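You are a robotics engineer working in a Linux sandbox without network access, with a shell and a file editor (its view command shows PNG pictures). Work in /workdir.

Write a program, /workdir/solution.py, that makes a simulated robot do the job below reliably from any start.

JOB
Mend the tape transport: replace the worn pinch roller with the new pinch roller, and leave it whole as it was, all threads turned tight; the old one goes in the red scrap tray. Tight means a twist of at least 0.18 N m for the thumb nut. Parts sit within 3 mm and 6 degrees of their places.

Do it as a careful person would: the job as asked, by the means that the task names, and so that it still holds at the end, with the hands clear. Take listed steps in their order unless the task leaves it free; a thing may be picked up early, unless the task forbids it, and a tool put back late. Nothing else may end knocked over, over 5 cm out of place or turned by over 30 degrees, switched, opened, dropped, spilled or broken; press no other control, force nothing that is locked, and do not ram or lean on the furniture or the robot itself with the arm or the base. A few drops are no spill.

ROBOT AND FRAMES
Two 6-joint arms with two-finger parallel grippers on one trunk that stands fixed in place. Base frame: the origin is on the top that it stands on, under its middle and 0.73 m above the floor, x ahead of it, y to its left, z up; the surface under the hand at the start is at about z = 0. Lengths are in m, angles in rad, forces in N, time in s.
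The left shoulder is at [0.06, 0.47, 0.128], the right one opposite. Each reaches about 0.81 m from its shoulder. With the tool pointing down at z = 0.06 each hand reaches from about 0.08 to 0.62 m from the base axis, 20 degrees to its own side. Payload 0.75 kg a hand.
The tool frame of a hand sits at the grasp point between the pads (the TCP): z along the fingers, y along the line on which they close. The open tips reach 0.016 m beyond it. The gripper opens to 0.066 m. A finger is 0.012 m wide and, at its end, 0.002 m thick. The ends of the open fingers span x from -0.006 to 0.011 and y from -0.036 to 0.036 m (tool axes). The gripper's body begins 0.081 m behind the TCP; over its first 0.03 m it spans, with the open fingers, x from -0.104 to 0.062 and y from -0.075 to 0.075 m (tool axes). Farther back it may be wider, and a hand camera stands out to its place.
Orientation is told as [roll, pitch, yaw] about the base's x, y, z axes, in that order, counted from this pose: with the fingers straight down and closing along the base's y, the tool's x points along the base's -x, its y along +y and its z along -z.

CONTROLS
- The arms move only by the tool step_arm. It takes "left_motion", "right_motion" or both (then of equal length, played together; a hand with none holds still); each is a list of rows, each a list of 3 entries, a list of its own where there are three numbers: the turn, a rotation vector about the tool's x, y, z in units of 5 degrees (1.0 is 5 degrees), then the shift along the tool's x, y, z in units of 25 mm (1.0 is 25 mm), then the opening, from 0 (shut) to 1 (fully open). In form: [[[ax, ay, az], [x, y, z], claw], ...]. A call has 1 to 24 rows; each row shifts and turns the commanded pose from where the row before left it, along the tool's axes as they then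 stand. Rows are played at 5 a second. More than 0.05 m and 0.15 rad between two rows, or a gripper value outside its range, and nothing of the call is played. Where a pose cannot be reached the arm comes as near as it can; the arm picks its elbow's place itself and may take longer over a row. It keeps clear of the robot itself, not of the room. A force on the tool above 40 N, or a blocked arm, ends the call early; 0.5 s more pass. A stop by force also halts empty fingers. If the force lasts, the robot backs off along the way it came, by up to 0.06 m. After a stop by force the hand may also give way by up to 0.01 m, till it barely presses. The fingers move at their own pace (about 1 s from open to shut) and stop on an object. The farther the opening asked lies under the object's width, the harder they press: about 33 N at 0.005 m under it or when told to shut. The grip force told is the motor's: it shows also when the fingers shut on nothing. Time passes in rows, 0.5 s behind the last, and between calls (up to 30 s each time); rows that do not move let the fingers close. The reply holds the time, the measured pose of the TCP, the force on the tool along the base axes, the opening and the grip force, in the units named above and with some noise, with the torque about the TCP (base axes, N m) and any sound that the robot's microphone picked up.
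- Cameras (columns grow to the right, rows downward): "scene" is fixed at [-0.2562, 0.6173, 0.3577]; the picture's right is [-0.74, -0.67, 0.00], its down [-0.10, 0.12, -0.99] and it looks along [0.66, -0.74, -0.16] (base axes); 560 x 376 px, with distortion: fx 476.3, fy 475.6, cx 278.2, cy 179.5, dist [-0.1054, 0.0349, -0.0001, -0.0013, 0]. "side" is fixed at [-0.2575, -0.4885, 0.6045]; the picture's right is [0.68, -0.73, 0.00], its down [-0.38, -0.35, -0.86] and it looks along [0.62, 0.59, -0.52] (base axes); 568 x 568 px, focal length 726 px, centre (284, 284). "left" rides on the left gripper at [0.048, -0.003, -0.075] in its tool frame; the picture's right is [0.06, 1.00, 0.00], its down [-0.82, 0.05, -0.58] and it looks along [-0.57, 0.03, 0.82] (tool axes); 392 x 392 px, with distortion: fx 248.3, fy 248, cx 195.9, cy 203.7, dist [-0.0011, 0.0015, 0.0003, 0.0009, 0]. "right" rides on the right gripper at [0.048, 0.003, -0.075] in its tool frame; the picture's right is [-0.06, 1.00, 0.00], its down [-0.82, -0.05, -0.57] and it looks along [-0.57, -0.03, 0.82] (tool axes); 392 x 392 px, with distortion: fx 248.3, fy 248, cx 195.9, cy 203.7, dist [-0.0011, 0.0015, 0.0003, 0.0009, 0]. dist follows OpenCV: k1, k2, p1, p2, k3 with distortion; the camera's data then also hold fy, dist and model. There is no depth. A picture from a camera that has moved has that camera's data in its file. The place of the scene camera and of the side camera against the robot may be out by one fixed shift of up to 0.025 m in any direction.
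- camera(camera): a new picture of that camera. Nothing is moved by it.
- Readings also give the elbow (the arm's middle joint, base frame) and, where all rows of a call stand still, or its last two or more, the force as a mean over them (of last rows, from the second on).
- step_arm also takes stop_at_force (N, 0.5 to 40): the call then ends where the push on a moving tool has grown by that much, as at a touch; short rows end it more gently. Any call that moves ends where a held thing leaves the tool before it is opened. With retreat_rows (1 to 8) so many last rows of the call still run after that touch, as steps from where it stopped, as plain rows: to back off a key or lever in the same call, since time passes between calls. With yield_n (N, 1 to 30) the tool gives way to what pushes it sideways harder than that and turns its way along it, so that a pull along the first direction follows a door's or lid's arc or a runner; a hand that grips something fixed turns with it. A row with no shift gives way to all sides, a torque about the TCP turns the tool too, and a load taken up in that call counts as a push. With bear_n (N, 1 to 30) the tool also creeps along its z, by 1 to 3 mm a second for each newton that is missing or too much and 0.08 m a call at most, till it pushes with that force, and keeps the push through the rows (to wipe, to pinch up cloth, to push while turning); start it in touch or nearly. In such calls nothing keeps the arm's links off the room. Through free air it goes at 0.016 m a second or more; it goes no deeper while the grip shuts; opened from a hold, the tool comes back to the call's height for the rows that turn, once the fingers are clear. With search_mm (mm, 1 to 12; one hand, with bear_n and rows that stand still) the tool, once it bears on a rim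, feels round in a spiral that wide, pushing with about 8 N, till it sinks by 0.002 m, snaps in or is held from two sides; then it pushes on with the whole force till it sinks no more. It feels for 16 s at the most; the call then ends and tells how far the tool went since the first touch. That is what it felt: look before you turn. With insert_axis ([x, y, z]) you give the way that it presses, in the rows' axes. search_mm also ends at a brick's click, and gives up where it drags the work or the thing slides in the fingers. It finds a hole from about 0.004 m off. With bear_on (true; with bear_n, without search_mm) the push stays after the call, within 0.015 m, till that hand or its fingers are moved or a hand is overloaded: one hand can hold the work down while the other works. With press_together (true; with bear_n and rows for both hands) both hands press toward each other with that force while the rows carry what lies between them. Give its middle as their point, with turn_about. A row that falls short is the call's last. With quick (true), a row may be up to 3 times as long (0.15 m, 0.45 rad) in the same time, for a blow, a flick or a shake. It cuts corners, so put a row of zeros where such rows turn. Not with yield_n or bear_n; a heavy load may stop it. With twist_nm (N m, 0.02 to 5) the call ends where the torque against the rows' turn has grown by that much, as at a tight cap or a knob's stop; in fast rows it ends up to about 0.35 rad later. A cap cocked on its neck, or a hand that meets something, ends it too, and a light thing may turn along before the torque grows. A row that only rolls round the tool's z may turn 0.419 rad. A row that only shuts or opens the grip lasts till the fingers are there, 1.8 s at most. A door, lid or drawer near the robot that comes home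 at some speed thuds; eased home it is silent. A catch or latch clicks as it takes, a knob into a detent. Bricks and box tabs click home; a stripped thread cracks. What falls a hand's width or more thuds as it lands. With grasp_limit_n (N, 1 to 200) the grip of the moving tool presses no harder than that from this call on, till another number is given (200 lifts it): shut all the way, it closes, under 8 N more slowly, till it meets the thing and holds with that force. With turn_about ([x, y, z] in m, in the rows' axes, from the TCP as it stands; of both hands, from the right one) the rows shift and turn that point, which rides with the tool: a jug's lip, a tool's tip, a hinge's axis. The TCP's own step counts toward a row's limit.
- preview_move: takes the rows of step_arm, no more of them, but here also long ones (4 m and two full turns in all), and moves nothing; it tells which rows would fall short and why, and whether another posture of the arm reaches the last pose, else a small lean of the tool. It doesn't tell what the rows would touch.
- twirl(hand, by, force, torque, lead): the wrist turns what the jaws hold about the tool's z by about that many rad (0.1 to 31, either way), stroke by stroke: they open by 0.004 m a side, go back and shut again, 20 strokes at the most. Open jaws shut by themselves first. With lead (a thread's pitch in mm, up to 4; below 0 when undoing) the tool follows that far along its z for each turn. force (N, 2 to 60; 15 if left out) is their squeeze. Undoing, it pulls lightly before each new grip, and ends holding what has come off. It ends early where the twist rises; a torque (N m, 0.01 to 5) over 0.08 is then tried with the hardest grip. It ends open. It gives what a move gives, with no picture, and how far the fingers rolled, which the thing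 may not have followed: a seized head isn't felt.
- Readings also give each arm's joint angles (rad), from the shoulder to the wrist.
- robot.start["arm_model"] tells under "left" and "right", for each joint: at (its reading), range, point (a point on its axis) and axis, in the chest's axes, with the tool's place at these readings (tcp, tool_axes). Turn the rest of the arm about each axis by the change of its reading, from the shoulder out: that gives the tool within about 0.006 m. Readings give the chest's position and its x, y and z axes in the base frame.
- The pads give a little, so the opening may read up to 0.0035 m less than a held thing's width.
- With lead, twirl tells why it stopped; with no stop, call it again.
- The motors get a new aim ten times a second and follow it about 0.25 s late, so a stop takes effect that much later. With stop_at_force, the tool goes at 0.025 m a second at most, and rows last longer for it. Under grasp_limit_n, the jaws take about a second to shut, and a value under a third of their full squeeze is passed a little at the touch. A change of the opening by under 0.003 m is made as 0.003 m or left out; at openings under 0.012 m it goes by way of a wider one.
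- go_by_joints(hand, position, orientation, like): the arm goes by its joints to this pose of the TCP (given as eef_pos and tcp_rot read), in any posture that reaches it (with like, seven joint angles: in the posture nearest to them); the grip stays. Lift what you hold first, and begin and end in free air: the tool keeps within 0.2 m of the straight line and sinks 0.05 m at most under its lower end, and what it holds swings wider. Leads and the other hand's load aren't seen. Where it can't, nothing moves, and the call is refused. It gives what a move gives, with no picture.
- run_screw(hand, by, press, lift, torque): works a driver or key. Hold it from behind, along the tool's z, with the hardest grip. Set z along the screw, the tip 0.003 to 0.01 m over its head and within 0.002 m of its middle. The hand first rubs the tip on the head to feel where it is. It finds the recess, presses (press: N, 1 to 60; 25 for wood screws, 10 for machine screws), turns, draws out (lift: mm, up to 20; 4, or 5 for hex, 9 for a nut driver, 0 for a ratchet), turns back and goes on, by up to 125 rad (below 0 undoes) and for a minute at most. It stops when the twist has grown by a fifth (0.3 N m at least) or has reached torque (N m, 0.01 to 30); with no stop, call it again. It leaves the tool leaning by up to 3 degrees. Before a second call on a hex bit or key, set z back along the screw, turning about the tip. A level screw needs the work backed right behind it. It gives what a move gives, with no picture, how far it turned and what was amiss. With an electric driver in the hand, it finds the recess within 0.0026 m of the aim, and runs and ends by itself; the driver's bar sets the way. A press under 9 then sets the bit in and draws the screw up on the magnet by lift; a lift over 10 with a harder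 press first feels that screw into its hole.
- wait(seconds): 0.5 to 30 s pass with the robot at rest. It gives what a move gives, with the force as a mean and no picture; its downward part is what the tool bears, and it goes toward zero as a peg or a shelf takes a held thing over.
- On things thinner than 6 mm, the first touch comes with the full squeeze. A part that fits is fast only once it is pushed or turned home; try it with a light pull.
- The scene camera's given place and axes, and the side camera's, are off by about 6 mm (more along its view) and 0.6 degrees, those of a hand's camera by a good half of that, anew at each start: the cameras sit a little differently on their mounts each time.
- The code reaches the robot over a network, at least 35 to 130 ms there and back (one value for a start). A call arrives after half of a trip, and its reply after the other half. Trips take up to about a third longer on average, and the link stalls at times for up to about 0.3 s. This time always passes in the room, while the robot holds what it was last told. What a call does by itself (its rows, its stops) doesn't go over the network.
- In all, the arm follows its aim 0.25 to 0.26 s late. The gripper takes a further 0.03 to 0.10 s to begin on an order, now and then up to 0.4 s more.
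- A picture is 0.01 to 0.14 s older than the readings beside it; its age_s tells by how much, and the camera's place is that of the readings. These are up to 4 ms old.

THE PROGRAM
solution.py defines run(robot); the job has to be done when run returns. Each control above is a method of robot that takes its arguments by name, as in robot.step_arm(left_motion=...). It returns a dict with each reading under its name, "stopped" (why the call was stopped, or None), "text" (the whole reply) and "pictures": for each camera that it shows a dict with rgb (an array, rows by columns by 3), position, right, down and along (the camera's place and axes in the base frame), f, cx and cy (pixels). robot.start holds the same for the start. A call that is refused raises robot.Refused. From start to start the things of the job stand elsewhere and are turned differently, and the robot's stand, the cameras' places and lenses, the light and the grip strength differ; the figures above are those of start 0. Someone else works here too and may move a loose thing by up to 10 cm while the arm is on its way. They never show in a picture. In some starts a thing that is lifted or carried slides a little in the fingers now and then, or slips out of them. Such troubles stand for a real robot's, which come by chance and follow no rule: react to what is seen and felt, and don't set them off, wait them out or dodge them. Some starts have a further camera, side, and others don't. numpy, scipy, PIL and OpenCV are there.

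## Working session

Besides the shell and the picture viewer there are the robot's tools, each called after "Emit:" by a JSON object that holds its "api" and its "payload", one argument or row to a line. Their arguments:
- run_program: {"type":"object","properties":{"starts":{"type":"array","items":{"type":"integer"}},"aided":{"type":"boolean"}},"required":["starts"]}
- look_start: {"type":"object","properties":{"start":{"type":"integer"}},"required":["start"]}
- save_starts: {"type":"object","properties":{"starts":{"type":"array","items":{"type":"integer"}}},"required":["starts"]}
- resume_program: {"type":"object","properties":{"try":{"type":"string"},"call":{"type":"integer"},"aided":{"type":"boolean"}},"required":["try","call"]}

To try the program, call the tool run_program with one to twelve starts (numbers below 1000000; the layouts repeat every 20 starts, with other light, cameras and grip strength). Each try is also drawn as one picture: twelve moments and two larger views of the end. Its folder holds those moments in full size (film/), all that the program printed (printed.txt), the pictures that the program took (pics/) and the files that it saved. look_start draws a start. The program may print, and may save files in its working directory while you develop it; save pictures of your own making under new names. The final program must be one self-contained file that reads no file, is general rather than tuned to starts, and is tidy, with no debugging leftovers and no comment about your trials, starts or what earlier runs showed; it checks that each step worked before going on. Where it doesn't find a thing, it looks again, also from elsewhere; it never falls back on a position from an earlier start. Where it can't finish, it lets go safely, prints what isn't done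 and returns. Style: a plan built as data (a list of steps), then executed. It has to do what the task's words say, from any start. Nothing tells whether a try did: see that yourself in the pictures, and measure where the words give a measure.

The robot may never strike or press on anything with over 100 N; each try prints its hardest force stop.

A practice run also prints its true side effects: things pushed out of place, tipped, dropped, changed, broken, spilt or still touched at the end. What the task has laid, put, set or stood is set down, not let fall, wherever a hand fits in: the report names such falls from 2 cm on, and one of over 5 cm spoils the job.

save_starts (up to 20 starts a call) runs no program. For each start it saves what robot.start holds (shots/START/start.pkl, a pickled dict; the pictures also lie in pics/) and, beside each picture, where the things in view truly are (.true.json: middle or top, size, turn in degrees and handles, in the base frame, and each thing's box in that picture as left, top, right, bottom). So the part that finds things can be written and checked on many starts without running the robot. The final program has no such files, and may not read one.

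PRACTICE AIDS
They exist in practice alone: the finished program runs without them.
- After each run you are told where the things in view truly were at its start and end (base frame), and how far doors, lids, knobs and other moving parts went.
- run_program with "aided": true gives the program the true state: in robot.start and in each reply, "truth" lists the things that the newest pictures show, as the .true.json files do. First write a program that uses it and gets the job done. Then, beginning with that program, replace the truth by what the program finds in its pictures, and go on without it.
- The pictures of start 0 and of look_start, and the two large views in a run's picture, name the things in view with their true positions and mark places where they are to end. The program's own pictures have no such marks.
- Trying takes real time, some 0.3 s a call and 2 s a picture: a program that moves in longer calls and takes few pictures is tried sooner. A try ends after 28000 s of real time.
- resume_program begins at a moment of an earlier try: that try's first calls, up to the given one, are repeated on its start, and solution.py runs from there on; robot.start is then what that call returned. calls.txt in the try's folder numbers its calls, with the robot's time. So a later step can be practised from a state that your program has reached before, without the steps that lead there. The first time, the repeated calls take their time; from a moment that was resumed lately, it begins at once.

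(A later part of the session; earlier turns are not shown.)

```bash
cd /workdir && ls && cat core.py
```

```text
__pycache__
an1.py
an2.py
an3.py
an4.py
an5.py
an6.py
an7.py
core.py
dev.py
mont.py
pics
runs
shots
solution.py
start0
tools.py
v
vis0.py
import cv2
import numpy as np
from scipy.spatial.transform import Rotation

# ---------------------------------------------------------------- poses

DOWN = np.diag([-1.0, 1.0, -1.0])
inv = np.linalg.inv


def turn(vector):
    return cv2.Rodrigues(np.asarray(vector, float))[0]


def turn_vector(matrix):
    return Rotation.from_matrix(matrix).as_rotvec()


def pose(position=(0, 0, 0), axes=np.eye(3)):
    result = np.eye(4)
    result[:3, :3], result[:3, 3] = axes, position
    return result


def level(x, y, z, yaw=0.0):
    return pose((x, y, z), turn((0, 0, yaw)))


def hand(x, y, z, yaw=0.0):
    """A tool pose with the fingers straight down."""
    return level(x, y, z, yaw) @ pose(axes=DOWN)


def yaw_of(frame):
    return np.arctan2(-frame[0, 1], frame[1, 1])


def nudged(frame, change):
    """The frame shifted by change[:3] and turned about its origin by change[3:]."""
    return pose(frame[:3, 3] + change[:3], turn(change[3:]) @ frame[:3, :3])


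def difference(goal, frame):
    return np.r_[goal[:3, 3] - frame[:3, 3], turn_vector(goal[:3, :3] @ frame[:3, :3].T)]


def carry(frame, points):
    return np.asarray(points) @ frame[:3, :3].T + frame[:3, 3]


def spread(shift, angle):
    """Covariance of a pose from the deviations of its three shifts and three turns."""
    return np.diag(np.r_[np.broadcast_to(shift, 3), np.broadcast_to(angle, 3)] ** 2)


# ---------------------------------------------------------------- shapes


class Box:
    def __init__(self, x, y, size_x, size_y, foot, top, step=0.004, drawn=True):
        self.low = np.array([x - size_x / 2, y - size_y / 2, foot])
        self.high = np.array([x + size_x / 2, y + size_y / 2, top])
        self.step, self.drawn = step, drawn

    def edges(self, eye):
        """Points and directions along the edges that face the eye."""
        ends, facing = (self.low, self.high), (eye < self.low, eye > self.high)
        found = []
        for along, b, c in ((0, 1, 2), (1, 0, 2), (2, 0, 1)):
            count = max(1, int((self.high - self.low)[along] / self.step))
            for i, j in ((0, 0), (0, 1), (1, 0), (1, 1)):
                if facing[i][b] or facing[j][c]:
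                    line = np.zeros((count, 6))
                    line[:, :3] = self.low + np.outer((np.arange(count) + 0.5) / count, self.high - self.low)
                    line[:, b], line[:, c], line[:, 3 + along] = ends[i][b], ends[j][c], 1
                    found.append(line)
        return np.vstack(found)

    def hides(self, eye, points):
        ray = points - eye + 1e-9
        a, b = (self.low - eye) / ray, (self.high - eye) / ray
        enter, leave = np.minimum(a, b).max(1), np.maximum(a, b).min(1)
        return (enter < leave) & (enter < 0.997) & (leave > 0)


class Disc:
    """An upright cylinder; rings are the radii of further circles on its top."""

    def __init__(self, x, y, radius, foot, top, rings=(), drawn=True):
        self.middle, self.radius, self.foot, self.top = np.array([x, y]), radius, foot, top
        self.rings, self.drawn = rings, drawn

    def edges(self, eye):
        def circle(radius, z, angles):
            c, s = np.cos(angles), np.sin(angles)
            return np.c_[self.middle[0] + radius * c, self.middle[1] + radius * s, z + 0 * c, -s, c, 0 * c]

        def around(radius):
            return np.linspace(0, 2 * np.pi, int(12 + 2200 * radius), endpoint=False)

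        found = [circle(r, self.top, around(r)) for r in (self.radius, *self.rings)]
        away = eye[:2] - self.middle
        if np.hypot(*away) > 1.2 * self.radius:
            toward, half = np.arctan2(away[1], away[0]), np.arccos(self.radius / np.hypot(*away))
            angles = around(self.radius) - np.pi
            found.append(circle(self.radius, self.foot, toward + angles[np.abs(angles) < half]))
            for z in np.arange(self.foot + 0.002, self.top - 0.001, 0.003):
                sides = circle(self.radius, z, toward + np.array([-half, half]))
                sides[:, 3:] = 0, 0, 1
                found.append(sides)
        return np.vstack(found)

    def hides(self, eye, points):
        ray, start = points - eye + 1e-9, eye[:2] - self.middle
        a, b = (ray[:, :2] ** 2).sum(1), ray[:, :2] @ start
        root = np.sqrt(np.maximum(b * b - a * (start @ start - (0.98 * self.radius) ** 2), 0))
        z0, z1 = (self.foot - eye[2]) / ray[:, 2], (self.top - eye[2]) / ray[:, 2]
        enter = np.maximum((-b - root) / a, np.minimum(z0, z1))
        leave = np.minimum((-b + root) / a, np.maximum(z0, z1))
        return (enter < leave) & (enter < 0.997) & (leave > 0)


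class Body:
    def __init__(self, name, shapes, frame=np.eye(4)):
        self.name, self.shapes, self.frame = name, shapes, frame

    def edges(self, eye, frame=None):
        frame = self.frame if frame is None else frame
        eye = carry(inv(frame), eye)
        found = np.vstack([s.edges(eye) for s in self.shapes if s.drawn])
        found = found[~np.any([s.hides(eye, found[:, :3]) for s in self.shapes], 0)]
        return np.c_[carry(frame, found[:, :3]), found[:, 3:] @ frame[:3, :3].T]

    def hides(self, eye, points):
        back = inv(self.frame)
        eye, points = carry(back, eye), carry(back, points)
        return np.any([s.hides(eye, points) for s in self.shapes], 0)


# ---------------------------------------------------------------- pictures

TIP = 0.0164


def finger_outline(opening):
    """Edges near both fingertips in the tool's frame, each with the finger on its left."""
    found = []
    for side in (-1, 1):
        y = side * opening / 2
        for start, way, steps, sense in (
                ((0.0086, y, TIP), (-1, 0, 0), np.linspace(0.002, 0.0075, 8), 1),
                ((-0.00086, y, TIP), (-0.2255, side * 0.03, -1), np.linspace(0.002, 0.016, 10), 1),
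                ((0.0086, y + side * 0.0033, TIP), (0.2526, side * 0.251, -1), np.linspace(0.002, 0.012, 10), -1)):
            found.append(np.c_[start + np.outer(steps, way), np.tile(way, (len(steps), 1)) * -side * sense])
    return np.vstack(found)


class View:
    """One picture of a hand camera. `camera` is its pose in the transport's frame."""

    def __init__(self, picture):
        self.rgb = picture["rgb"]
        self.image = cv2.GaussianBlur(self.rgb.astype(np.float32), (0, 0), 0.7)
        self.focal = np.array([picture["f"], picture.get("fy", picture["f"])])
        self.centre = np.array([picture["cx"], picture["cy"]])
        self.dist = np.array(picture.get("dist", np.zeros(5)), float)
        axes = np.array([picture["right"], picture["down"], picture["along"]]).T
        self.told = pose(picture["position"], turn(turn_vector(axes)))
        self.camera = self.told
        self.free = np.ones(self.rgb.shape[:2], bool)

    def project(self, points, camera=None):
        seen = carry(inv(self.camera if camera is None else camera), points)
        x, y = (seen[..., i] / np.maximum(seen[..., 2], 1e-3) for i in (0, 1))
        k1, k2, p1, p2, k3 = self.dist
        r2 = np.minimum(x * x + y * y, 4)
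        gain = 1 + r2 * (k1 + r2 * (k2 + r2 * k3))
        return self.centre + self.focal * np.stack([x * gain + 2 * p1 * x * y + p2 * (r2 + 2 * x * x),
                                                    y * gain + 2 * p2 * x * y + p1 * (r2 + 2 * y * y)], -1)

    def shows(self, pixels):
        height, width = self.free.shape
        u, v = pixels[..., 0], pixels[..., 1]
        inside = (u > 2) & (v > 2) & (u < width - 3) & (v < height - 3)
        return inside & self.free[np.where(inside, v, 0).astype(int), np.where(inside, u, 0).astype(int)]

    def sample(self, pixels):
        pixels = np.asarray(pixels, np.float32)
        return cv2.remap(self.image, pixels[..., 0], pixels[..., 1], cv2.INTER_LINEAR,
                         borderMode=cv2.BORDER_REPLICATE)

    def hide_fingers(self, mount, opening):
        covered = np.zeros(self.free.shape, np.uint8)
        for side in (-1, 1):
            finger = [(0.0095, 0, TIP), (-0.001, 0, TIP), (0.009, 0.002, TIP), (-0.001, 0.002, TIP),
                      (-0.021, 0.001, -0.06), (-0.021, 0.022, -0.06), (0.023, 0.002, -0.04), (0.023, 0.017, -0.04)]
            knuckle = [(x, y, z) for x, z in ((0.02, -0.034), (0.033, -0.044), (0.03, -0.052), (0.0, -0.06))
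                       for y in (0.002, 0.03)]
            for corners in (finger, knuckle):
                corners = (np.array(corners) + (0, opening / 2, 0)) * (1, side, 1)
                outline = np.clip(self.project(corners, mount), -3000, 3000).astype(np.int32)
                cv2.fillConvexPoly(covered, cv2.convexHull(outline), 1)
        self.free = cv2.dilate(covered, np.ones((7, 7))) == 0

    def crossings(self, pixels, normals, reach, dark_to_light=False):
        """Offsets and strengths of the colour steps along each normal."""
        offsets = np.arange(-reach - 1.5, reach + 1.6, 0.5)
        along = normals[:, ::-1] * (-1, 1)
        line = pixels[:, None] + offsets[:, None] * normals[:, None]
        profile = sum(self.sample(line + t * along[:, None]) for t in (-1.5, 0, 1.5)) / 3
        change = profile[:, 4:] - profile[:, :-4]
        grey = change.mean(2)
        if dark_to_light:
            size = np.maximum(grey, 0)
        else:
            size = np.sqrt(grey ** 2 + 1.5 * ((change - grey[..., None]) ** 2).sum(2))
        before, here, after = size[:, :-2], size[:, 1:-1], size[:, 2:]
        strength = here / (2 * np.sqrt(profile[:, 3:-3].mean(2) + 6))
        strength *= (here >= before) & (here > after) & (strength > 0.3)
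        fine = np.clip(0.25 * (before - after) / np.minimum(before - 2 * here + after, -1e-6), -0.5, 0.5)
        return offsets[3:-3] + fine, np.minimum(strength, 1.5)

    def align(self, outline, guess, covariance, reaches, start=None, moves_camera=False, **options):
        """Fits a pose so that the edges given by outline(pose) lie on the picture's edges."""
        prior, frame = inv(covariance), guess if start is None else start
        for reach in reaches:
            camera = frame if moves_camera else self.camera
            edges = outline(frame)
            pixels = self.project(edges[:, :3], camera)
            visible = self.shows(pixels)
            edges, pixels = edges[visible], pixels[visible]
            if len(edges) < 8:
                return Fit(guess, covariance, np.zeros((0, 2)), np.zeros(0, bool))
            points = edges[:, :3]
            along = self.project(points + 1e-5 * edges[:, 3:], camera) - pixels
            normals = along[:, ::-1] * (1, -1) / (np.linalg.norm(along, axis=1, keepdims=True) + 1e-12)
            offsets, strength = self.crossings(pixels, normals, reach, **options)
            slope = np.stack([((self.project(points + 1e-5 * e, camera) - pixels) * normals).sum(1) / 1e-5
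                              for e in np.eye(3)], 1)
            slope = np.c_[slope, np.cross(points - frame[:3, 3], slope)] * (-1 if moves_camera else 1)
            drift, change = difference(frame, guess), np.zeros(6)
            for scale in np.geomspace(0.6 * reach, max(0.7, reach / 6), 6):
                weights = strength * np.exp(-0.5 * ((offsets - (slope @ change)[:, None]) / scale) ** 2)
                total = weights.sum(1)
                aim = (weights * offsets).sum(1) / (total + 1e-9)
                trust = total / (total + 0.15) / max(scale, 1.2) ** 2
                information = slope.T @ (trust[:, None] * slope) + prior
                change = np.linalg.solve(information, slope.T @ (trust * aim) - prior @ drift)
            frame = nudged(frame, change)
        return Fit(frame, inv(information), pixels + normals * (slope @ change)[:, None], total > 0.2)

    def search(self, outline, guess, covariance, tries, reaches=(12, 7, 4, 3), **options):
        """The best of several fits that begin at poses scattered about the guess."""
        scatter = np.random.default_rng(0).multivariate_normal(np.zeros(6), covariance, tries)
        fits = [self.align(outline, guess, covariance, (4, 3), **options)]
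        fits += [self.align(outline, guess, covariance, reaches, nudged(guess, change * (i > 0)), **options)
                 for i, change in enumerate(scatter)]

        def merit(fit):
            drift = difference(fit.frame, guess)
            return 2 * fit.hits.sum() - len(fit.hits) - drift @ np.linalg.solve(covariance, drift)
        return max(fits, key=merit)


class Fit:
    def __init__(self, frame, covariance, pixels, hits):
        self.frame, self.covariance, self.pixels, self.hits = frame, covariance, pixels, hits
        self.support = hits.mean() if len(hits) else 0.0


def unhidden(edges, eye, bodies):
    for body in bodies:
        edges = edges[~body.hides(eye, edges[:, :3])]
    return edges


# ---------------------------------------------------------------- arms

JOINTS = [0, 1, 3, 4, 5, 6]
FULL_OPENING = 0.066
DEAD_BAND = np.array([0.0035, 0.018, 0.008, 0.004, 0.004, 0.004])
WANDER = spread(0.0007, 0.003)


class Arm:
    """One arm, steered in the transport's frame.

    Its `errors` are learnt from its pictures: offsets of the joints, of the camera's mount and of
    the transport's place, and a remainder that holds only near the present pose.
    """

    def __init__(self, robot, side):
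        self.robot, self.side = robot, side
        start = robot.start
        model = start["arm_model"][side]
        chest = pose(start["chest position"], np.array(start["chest axes"], float).T)
        self.zero = np.array(model["at"])[JOINTS]
        self.limits = np.array(model["range"])[JOINTS]
        self.axes = np.array(model["axis"])[JOINTS] @ chest[:3, :3].T
        self.axes /= np.linalg.norm(self.axes, axis=1, keepdims=True)
        self.pivots = carry(chest, np.array(model["point"])[JOINTS])
        self.home = chest @ pose(model["tcp"], turn(turn_vector(np.array(model["tool_axes"]).T)))
        self.note(start)
        self.told_mount = self.mount = None
        self.strain = np.zeros(6)
        self.claw = self.opening / FULL_OPENING
        self.place_at(np.eye(4), spread(0.001, 0.001))

    # kinematics

    def forward(self, joints):
        """The tool's pose in the base frame and its Jacobian."""
        frame, axes, pivots = np.eye(4), [], []
        for axis, pivot, angle in zip(self.axes, self.pivots, joints - self.zero):
            axes.append(frame[:3, :3] @ axis)
            pivots.append(carry(frame, pivot))
            rotation = turn(axis * angle)
            frame = frame @ pose(pivot - rotation @ pivot, rotation)
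        frame = frame @ self.home
        return frame, np.c_[np.cross(axes, frame[:3, 3] - pivots), axes].T

    def true_pose(self, joints, errors=None):
        """The tool's pose in the transport's frame and its Jacobian."""
        errors = self.errors if errors is None else errors
        frame, jacobian = self.forward(joints + errors[:6])
        back = inv(nudged(self.site, errors[12:18]))
        frame = nudged(back @ frame @ nudged(np.eye(4), errors[6:12]), errors[18:])
        return frame, np.kron(np.eye(2), back[:3, :3]) @ jacobian

    @staticmethod
    def solve(model, goal, joints):
        """Joints at which model(joints) is the goal, and whether they were found."""
        for _ in range(40):
            frame, jacobian = model(joints)
            miss = difference(goal, frame)
            if np.abs(miss).max() < 1e-5:
                return joints, True
            step = np.linalg.solve(jacobian.T @ jacobian + 1e-5 * np.eye(6), jacobian.T @ miss)
            joints = joints + step * min(1, 0.3 / np.abs(step).max())
        return joints, False

    @property
    def tool(self):
        return self.true_pose(self.joints)[0]

    # readings

    def note(self, reply):
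        self.reply = reply
        axes = Rotation.from_euler("xyz", reply[self.side + "_tcp_rot"]).as_matrix() @ DOWN
        self.told = pose(reply[self.side + "_eef_pos"], axes)
        self.joints = self.solve(self.forward, self.told, np.array(reply[self.side + "_joint angles"])[JOINTS])[0]
        self.opening = reply[self.side + "_gripper_width"]

    def place_at(self, site, doubt):
        """Starts the error model anew, with the transport at `site` in the base frame."""
        self.site, self.errors, self.last_seen = site, np.zeros(24), None
        joint_doubt = 0.03 ** 2 * np.eye(6)
        shift = self.forward(self.joints)[1][:3]
        gain = joint_doubt @ shift.T @ inv(shift @ joint_doubt @ shift.T + 0.007 ** 2 * np.eye(3))
        self.doubt = np.zeros((24, 24))
        for i, block in enumerate((joint_doubt - gain @ shift @ joint_doubt, spread(0.0004, 0.006), doubt, WANDER)):
            self.doubt[6 * i:6 * i + 6, 6 * i:6 * i + 6] = block

    def picture(self):
        view = View(self.robot.camera(camera=self.side)["pictures"][self.side])
        if self.told_mount is None:
            self.told_mount = self.mount = inv(self.told) @ view.told
        view.joints = self.solve(self.forward, view.told @ inv(self.told_mount), self.joints)[0]
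        view.camera = self.true_pose(view.joints)[0] @ self.mount
        view.hide_fingers(self.mount, self.opening)
        return view

    def find_fingers(self, view):
        """Measures where the camera truly sits against the fingertips."""
        view.free[:] = True
        edges = finger_outline(self.opening)
        fit = view.search(lambda _: edges, self.told_mount, spread(0.003, 1e-5), 6,
                          moves_camera=True, dark_to_light=True)
        if fit.support > 0.8:
            self.mount = fit.frame
        view.camera = self.true_pose(view.joints)[0] @ self.mount
        view.hide_fingers(self.mount, self.opening)
        return fit

    def expect(self, view):
        """Slope of the camera's pose with the errors, and the doubt about that pose."""
        here = self.true_pose(view.joints)[0]
        if self.last_seen is not None:
            keep = np.exp(-np.linalg.norm(difference(here, self.last_seen) * np.repeat([1, 0.1], 3)) / 0.1) * 0.9
            fade = np.r_[np.ones(18), np.full(6, keep)]
            self.errors, self.doubt = self.errors * fade, self.doubt * np.outer(fade, fade)
            self.doubt[18:, 18:] += (1 - keep ** 2) * WANDER
        self.last_seen = here
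        view.camera = self.true_pose(view.joints)[0] @ self.mount
        slope = np.stack([difference(self.true_pose(view.joints, self.errors + 1e-5 * e)[0] @ self.mount, view.camera)
                          for e in np.eye(24)], 1) / 1e-5
        return slope, slope @ self.doubt @ slope.T

    def learn(self, view, slope, doubt, fit):
        gain = self.doubt @ slope.T @ inv(doubt)
        self.doubt = self.doubt - gain @ (doubt - fit.covariance) @ gain.T
        for _ in range(3):
            self.errors = self.errors + gain @ difference(fit.frame, self.true_pose(view.joints)[0] @ self.mount)
        view.camera = fit.frame

    # motion

    def command(self, joints, strain):
        """The pose to ask for so that the soft joints come to rest at `joints`."""
        sag = -0.04 * abs(self.forward(joints)[1][2, 1])
        return self.forward(joints + strain + (0, sag, 0, 0, 0, 0))[0]

    def play(self, track, opening=None, touching=False):
        """Leads the joints through the track, pushing each through its dead band first."""
        if opening is not None:
            self.claw = float(np.clip(opening / FULL_OPENING, 0, 1))
        for first in range(0, len(track), 24):
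            began = last = self.joints
            strain, rows = self.strain, []
            asked = self.command(last, strain)
            for joints in track[first:first + 24]:
                way = joints - last
                push = np.clip(np.abs(way) / 0.001, 0, 1)
                edge = np.sign(way) * DEAD_BAND
                strain = strain + push * (edge - strain)
                goal = self.command(joints, strain)
                step = inv(asked) @ goal
                rows.append([(np.degrees(turn_vector(step[:3, :3])) / 5).tolist(), (step[:3, 3] / 0.025).tolist(),
                             self.claw])
                asked, last = goal, joints
            self.note(self.robot.step_arm(**{self.side + "_motion": rows}))
            self.strain = strain + last - self.joints
            if not touching:
                slid = (np.abs(self.joints - began) > 0.003) & (np.abs(strain) > 0.9 * DEAD_BAND)
                self.strain = np.where(slid, np.sign(strain) * DEAD_BAND,
                                       np.clip(self.strain, -2 * DEAD_BAND, 2 * DEAD_BAND))

    def track(self, legs):
        """Joints, row by row, along straight legs given as (tool pose, speed)."""
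        frame, joints, track = self.tool, self.joints, []
        for goal, speed in legs:
            change = difference(goal, frame)
            change[5] += 2 * np.pi * np.round((yaw_of(goal) - yaw_of(frame) - change[5]) / (2 * np.pi))
            length = max(np.linalg.norm(change[:3]) / (0.2 * speed), np.linalg.norm(change[3:]) / 0.12)
            count = max(1, int(np.ceil(length)))
            steps = np.ones(count) if count < 3 else np.r_[0.5, np.ones(count - 1), 0.4, 0.1]
            for part in np.cumsum(steps) / steps.sum():
                joints, reached = self.solve(self.true_pose, nudged(frame, part * change), joints)
                if not reached:
                    raise Trouble(f"the {self.side} arm cannot reach {goal[:3, 3].round(3)}")
                track.append(joints)
            frame = goal
        return track

    def move(self, *legs, opening=None, touching=False):
        track = self.track(legs)
        self.play(track + track[-1:], opening, touching)

    def settle(self, goal, within=0.0004, height_within=0.001, rounds=4):
        """Trims the tool onto the goal, mostly with the joints that stick least."""
        weights = np.array([1, 1, 0.5, 0.04, 0.04, 0.15])
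        for _ in range(rounds):
            frame, jacobian = self.true_pose(self.joints)
            miss = difference(goal, frame)
            if (np.hypot(*miss[:2]) < within and abs(miss[2]) < height_within
                    and np.hypot(*miss[3:5]) < 0.02 and abs(miss[5]) < 8 * within):
                return
            options = []
            for used in ([0, 3, 4, 5], [0, 1, 3, 4, 5], [0, 1, 2, 3, 4, 5]):
                step = np.zeros(6)
                step[used] = np.linalg.lstsq(weights[:, None] * jacobian[:, used], weights * miss, rcond=None)[0]
                options.append((np.linalg.norm(weights * (miss - jacobian @ step)) + 0.0004 * len(used), step))
            self.play([self.joints + min(options, key=lambda option: option[0])[1]] * 2)

    def grip(self, opening):
        self.play([self.joints], opening, touching=True)


class Trouble(Exception):
    """A step could not be done."""
```

```bash
cd /workdir && cat dev.py tools.py mont.py solution.py an7.py
```

```text
import numpy as np, pickle, time, json
class Log:
    """records every call; log.pkl = list of (name,args,reply,wall seconds)"""
    def __init__(s,robot):
        s.robot=robot;s.start=robot.start;s.Refused=robot.Refused;s.log=[('start',{},robot.start,0)];s.out=open('log.txt','w')
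    def __getattr__(s,n):
        def f(**k):
            t=time.time();r=getattr(s.robot,n)(**k);s.log.append((n,k,r,time.time()-t))
            if len(s.log)%25==0: s.save()
            return r
        return f
    def mark(s,tag,data=None): s.log.append(('mark',{'tag':tag},pickle.loads(pickle.dumps(data)),0))
    def say(s,*a):
        t=[l[2]['t'] for l in s.log if l[0]!='mark' and 't' in l[2]][-1]
        print('c%d t%.0f'%(sum(l[0]!='mark' for l in s.log)-1,t),*a,file=s.out,flush=True)
    def truth(s,name):
        T=[l[2]['truth'] for l in s.log if l[0]!='mark' and 'truth' in l[2]]
        return [(t['centre'],t['yaw'],t['tilt']) for t in T[-1] if t['name']==name] if T else []
    def save(s): pickle.dump(s.log,open('log.pkl','wb'))
class Replay:
    """offline stand-in for the robot: hands out the recorded replies"""
    def __init__(s,path): s.log=pickle.load(open(path+'/log.pkl','rb'));s.start=s.log[0][2];s.next=None
    def camera(s,camera): return s.next
def draw(view,fits,k=2,rot=True):
    import cv2
    im=view.rgb[...,::-1].copy();im[~view.free]=im[~view.free]//2+(40,0,0)
    im=cv2.resize(im,None,fx=k,fy=k,interpolation=cv2.INTER_CUBIC)
    for f in fits:
        for u,g in zip(f.pixels,f.hits): cv2.circle(im,tuple(np.round((u+.5)*k-.5).astype(int).tolist()),1,(0,255,0) if g else (0,0,255),-1)
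    return cv2.rotate(im,cv2.ROTATE_180) if rot else im
from core import *
from dev import *
from mont import mont
import sys
np.set_printoptions(precision=2,suppress=True,linewidth=200)
def shots(run):
    "list of (call number, tag, picture, mark data)"
    L=pickle.load(open(run+'/log.pkl','rb'));out=[];c=-1
    for n,a,r,t in L:
        if n!='mark': c+=1
        if n=='camera': out.append([c,'',r['pictures'][a['camera']],None])
        if n=='mark' and out and out[-1][3] is None: out[-1][1]=a['tag'];out[-1][3]=r
    return out
def show(run,sel,cols=4,k=1.2,out='v/a.png'):
    S=[s for s in shots(run) if sel(s)]
    mont([cv2.rotate(s[2]['rgb'][...,::-1].copy(),cv2.ROTATE_180) for s in S],out,cols,k,['%d %s'%(s[0],s[1]) for s in S])
import sys,cv2,numpy as np
def mont(files,out,cols,scale=1.0,labels=None):
    ims=[cv2.imread(f) if isinstance(f,str) else f for f in files]
    ims=[cv2.resize(i,None,fx=scale,fy=scale,interpolation=cv2.INTER_CUBIC if scale>1 else cv2.INTER_AREA) for i in ims]
    h=max(i.shape[0] for i in ims);w=max(i.shape[1] for i in ims)
    rows=(len(ims)+cols-1)//cols
    M=np.zeros((rows*h,cols*w,3),np.uint8)
    for k,i in enumerate(ims):
        r,c=divmod(k,cols);M[r*h:r*h+i.shape[0],c*w:c*w+i.shape[1]]=i
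        lab=labels[k] if labels else (files[k][-28:] if isinstance(files[k],str) else str(k))
        cv2.putText(M,lab,(c*w+3,r*h+14),0,0.45,(0,255,255),1)
    cv2.imwrite(out,M)
if __name__=='__main__':
    mont(sys.argv[4:],sys.argv[1],int(sys.argv[2]),float(sys.argv[3]))
import sys,os; sys.path.insert(0,'/workdir')
from core import *
from dev import *
np.set_printoptions(precision=1,suppress=True,linewidth=200)
def run(robot):
    robot=Log(robot)
    try: go(robot)
    finally: robot.save()
def go(R):
    variant=int(os.getcwd().split('start')[-1])
    Y=R.truth('tape transport')[0][0][1]
    A={h:Arm(R,h) for h in('left','right')};L,Rr=A['left'],A['right']
    for a in A.values(): a.place_at(level(.335,Y,0),spread((.005,.005,.002),(.004,.004,.01)))
    P={'cover':Body('head cover',[Box(0,0,.056,.208,0,.012,.005)],level(0,0,.099)),
       'shield':Body('head shield',[Box(0,0,.052,.2,0,.004,.005)],level(0,0,.081)),
       'cap':Body('roller cap',[Disc(0,0,.012,0,.011)],level(-.014,-.028,.065)),
       'worn':Body('worn pinch roller',[Disc(0,0,.017,0,.016)],level(-.014,-.028,.048))}
    for s,y in(('L',.082),('R',-.082)):
        P['nut'+s]=Body('thumb nut',[Disc(0,0,.0137,.003,.014,(.0035,))],level(0,y,.111))
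        P['spacer'+s]=Body('cover spacer',[Disc(0,0,.009,0,.014)],level(0,y,.085))
    F=[Body('board',[Box(0,0,.32,.66,0,.009,.012)]),Body('deck',[Box(0,0,.15,.24,.009,.045,.006)])]
    moved=set();held={}
    def look(a,tag,tries=1):
        v=a.picture()
        if tries>1: a.find_fingers(v)
        for k,(b,G) in held.items(): P[k].frame=b.tool@G
        B=F+list(P.values());D=F+[P[k] for k in P if k not in moved]
        out=lambda C:np.vstack([unhidden(b.edges(C[:3,3]),C[:3,3],[o for o in B if o is not b]) for b in D])
        sl,d=a.expect(v);f=v.search(out,v.camera,d,tries,moves_camera=True);e=difference(f.frame@inv(a.mount),v.camera@inv(a.mount))
        if f.support>.6: a.learn(v,sl,d,f)
        R.mark(tag,dict(camera=v.camera,mount=a.mount,opening=a.opening,parts={k:P[k].frame for k in P},held=list(held),side=a.side,moved=moved))
        R.say('look',tag,e[:3]*1e3,round(f.support,2),len(f.hits))
    def go_to(a,goal,tag,fine=True):
        a.settle(goal) if fine else None
        R.say(tag,'miss',difference(goal,a.tool)*1e3)
    def over(a,goal,opening=None,z=.155):
        t=a.tool;legs=[]
        if t[2,3]<z-.01: legs.append((nudged(t,np.array([0,0,z-t[2,3],0,0,0])),.08))
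        legs.append((nudged(goal,np.array([0,0,max(z-goal[2,3],0),0,0,0])),.2))
        if goal[2,3]<z: legs.append((goal,.12))
        a.move(*legs,opening=opening);R.say('over miss',difference(goal,a.tool)*1e3)
    up=lambda f,d:nudged(f,np.array([0,0,d,0,0,0]))
    def take(a,k,tipz,top,width,yaw=0.,off=.0025):
        x,y,z=P[k].frame[:3,3];g=hand(x,y,z+tipz+TIP,yaw)@pose((-off,0,0));hov=up(g,top-tipz+.006)
        over(a,hov,min(.066,width+.012));look(a,k+' hover');go_to(a,hov,'hover')
        a.move((g,.04));R.say('down miss',difference(g,a.tool)*1e3);look(a,k+' around');go_to(a,g,'around')
        a.grip(0);R.say('grip',a.opening,difference(g,a.tool)*1e3);moved.add(k);held[k]=(a,inv(a.tool)@P[k].frame);look(a,k+' gripped')
        return g
    def lift(a,k,z):
        t=a.tool;g=up(t,z-(t@held[k][1])[2,3]);a.move((g,.03));R.say('lift',a.reply['stopped'],a.opening,difference(g,a.tool)*1e3,a.reply[a.side+'_contact_force']);look(a,k+' lifted');R.say(R.truth(P[k].name))
    def park(a,k,x,y,yaw=0.):
        G=held[k][1];t=hand(0,0,0,yaw);t[:3,3]=np.array([x,y,.009])-(t@G)[:3,3]
        over(a,up(t,.008));look(a,k+' low');a.move((up(t,-.002),.02),touching=True);R.say('down',difference(t,a.tool)*1e3,a.reply[a.side+'_contact_force'])
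        P[k].frame=a.tool@G;P[k].frame[2,3]=.009;del held[k];a.grip(min(.066,a.opening+.012));a.move((up(t,.02),.06),(up(t,.05),.1));look(a,k+' parked');R.say(P[k].frame[:3,3]*1e3+(335,Y*1e3,0),R.truth(P[k].name))
    def twirl(a,**k):
        t=time.time();t0=a.reply['t'];r=R.twirl(hand=a.side,**k);a.note(r);a.strain=np.zeros(6);a.claw=0. if r[a.side+'_grip_force']>3 else a.opening/.066
        R.say('twirl',k,round(r['t']-t0),round(time.time()-t),r['stopped'],[l for l in r['text'].split('\n') if not l.startswith(('left','right','chest','t:'))],a.opening,r[a.side+'_grip_force'],a.tool[:3,3]*1e3,yaw_of(a.tool),a.joints)
        return r
    def undo(a,k):
        for i in range(4):
            twirl(a,by=-6.28 if i==0 else -31,lead=-2.0,force=25);look(a,k+' twirled');R.say(R.truth('thumb nut'))
            if a.claw==0: break
        else: raise Trouble('nut')
        x,y=P[k].frame[:2,3];held[k]=(a,inv(a.tool)@level(x,y,a.tool[2,3]-TIP-.004))
    def tolerance(a,k,seat,entry,offs,yaw):
        G=held[k][1];t=seat@inv(G)
        for o in offs:
            g=nudged(t,np.array([o[0],o[1],entry+.003-seat[2,3],0,0,0]));a.move((g,.03));look(a,k+' test');go_to(a,g,'test')
            g=up(g,-.011);a.move((g,.015),touching=True);R.say('TEST',k,o,difference(g,a.tool)*1e3,a.reply[a.side+'_contact_force']);look(a,k+' tested');R.say(R.truth(P[k].name))
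            a.move((up(g,.012),.03))
    Rr.move((hand(-.05,-.26,.2),.2));look(Rr,'first',20)
    L.move((hand(-.02,.15,.22),.2));look(L,'first',20);L.move((hand(0,.09,.19,-1.57),.2));look(L,'second')
    ra=L
    if Y<.06: ra=Rr
    def away(): L.move((up(L.tool,max(0,.17-L.tool[2,3])),.15),(hand(-.04,.25,.2),.2))
    for k,a,spot in(('nutL',L,(-.13,.29)),('nutR',ra,(-.13,.235) if ra is L else(0,-.17))):
        if a is Rr: away();Rr.move((hand(-.03,-.14,.18,1.2),.2));look(Rr,'second')
        g=take(a,k,.004,.014,.028,off=0);del held[k];undo(a,k);lift(a,k,.135)
        if variant==5 and k=='nutL':
            t=level(0,.082,.125)@inv(held[k][1]);t[:3,:3]=a.tool[:3,:3];t[:2,3]=np.array([0,.082])-(a.tool@held[k][1])[:2,3]+a.tool[:2,3]
            a.move((t,.03));look(a,'nut over');go_to(a,t,'nut over');a.move((up(t,-.008),.015),touching=True);R.say('on stud',a.tool[:3,3]*1e3,a.reply['left_contact_force']);look(a,'nut on');R.say(R.truth('thumb nut'))
            del held[k]
            for i in range(3):
                r=twirl(a,by=31,lead=2.0,force=25,torque=.3);look(a,'nut tight');R.say(R.truth('thumb nut'))
                if min(t[0][2] for t in R.truth('thumb nut') if t[0][1]>Y)<.1185:break
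            return
        park(a,k,*spot)
        if a is Rr: over(Rr,hand(-.05,-.26,.2))
    take(L,'cover',.001,.012,.056,-np.pi/2);lift(L,'cover',.135)
    if variant==8: tolerance(L,'cover',level(0,0,.099),.122,[(0,0),(.001,0),(0,.0015),(-.002,0)],0);lift(L,'cover',.135)
    park(L,'cover',.01,.285)
    for k,a,spot in(('spacerL',L,(-.13,.18)),('spacerR',ra,(-.13,.125) if ra is L else(-.06,-.17))):
        if a is Rr: away()
        x,y=P[k].frame[:2,3];over(a,hand(x,y,.15),.03);look(a,k+' high')
        take(a,k,.003,.014,.018);lift(a,k,.135)
        if variant==0 and k=='spacerL': tolerance(L,k,level(0,.082,.085),.122,[(0,0),(.001,0),(0,.0015),(-.002,0),(0,-.003)],0);lift(a,k,.135)
        park(a,k,*spot)
        if a is Rr: over(Rr,hand(-.05,-.26,.2))
    over(L,hand(-.05,.03,.15),.066);look(L,'shield front')
    take(L,'shield',.005,.015,.03,-np.pi/2);lift(L,'shield',.135);park(L,'shield',.01,.195)
    for g in(hand(-.03,.02,.15),hand(0,.05,.155,-1.57),hand(-.07,0,.14,-.5)):
        over(L,g,.066);look(L,'bare')
    take(L,'cap',.002,.011,.024);lift(L,'cap',.1);park(L,'cap',-.13,.07)
    take(L,'worn',.004,.016,.034);lift(L,'worn',.09);park(L,'worn',-.125,-.02)
    for g in(hand(-.014,-.028,.09),hand(-.03,-.01,.12),hand(-.014,-.01,.13,-1.57),hand(-.09,.01,.1,-.4),hand(-.06,.2,.2),hand(-.12,.2,.12)):
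        over(L,g,.066,z=.145);look(L,'empty')
from tools import *
np.set_printoptions(precision=1,suppress=True,linewidth=200)
def series(run,h):
    R=Replay(run);a=Arm(R,h);C=a.told.copy();out=[];c=0
    for n,k,r,t in R.log[1:]:
        if n=='mark':continue
        c+=1
        if n=='camera':continue
        q0=a.joints;a.note(r)
        if n!='step_arm' or r['stopped']:
            if n=='step_arm' and h+'_motion' not in k: continue
            break
        if h+'_motion' not in k: continue
        qs=[]
        for tr,sh,cl in k[h+'_motion']:
            C=C@pose(np.array(sh)*.025,turn(np.radians(np.array(tr)*5)));qs.append(a.solve(a.forward,C,qs[-1] if qs else q0)[0])
        out.append((c,q0,a.joints,np.array(qs),r))
    return out
if __name__=='__main__':
  for run in sys.argv[1:]:
    print(run);p=None
    for c,q0,q,qs,r in series(run,'left'):
        if p is not None:print(c,len(qs),'dcmd',(qs[-1]-p)*1e3,'dq',(q-q0)*1e3,'err',(qs[-1]-q)*1e3)
        p=qs[-1]
```

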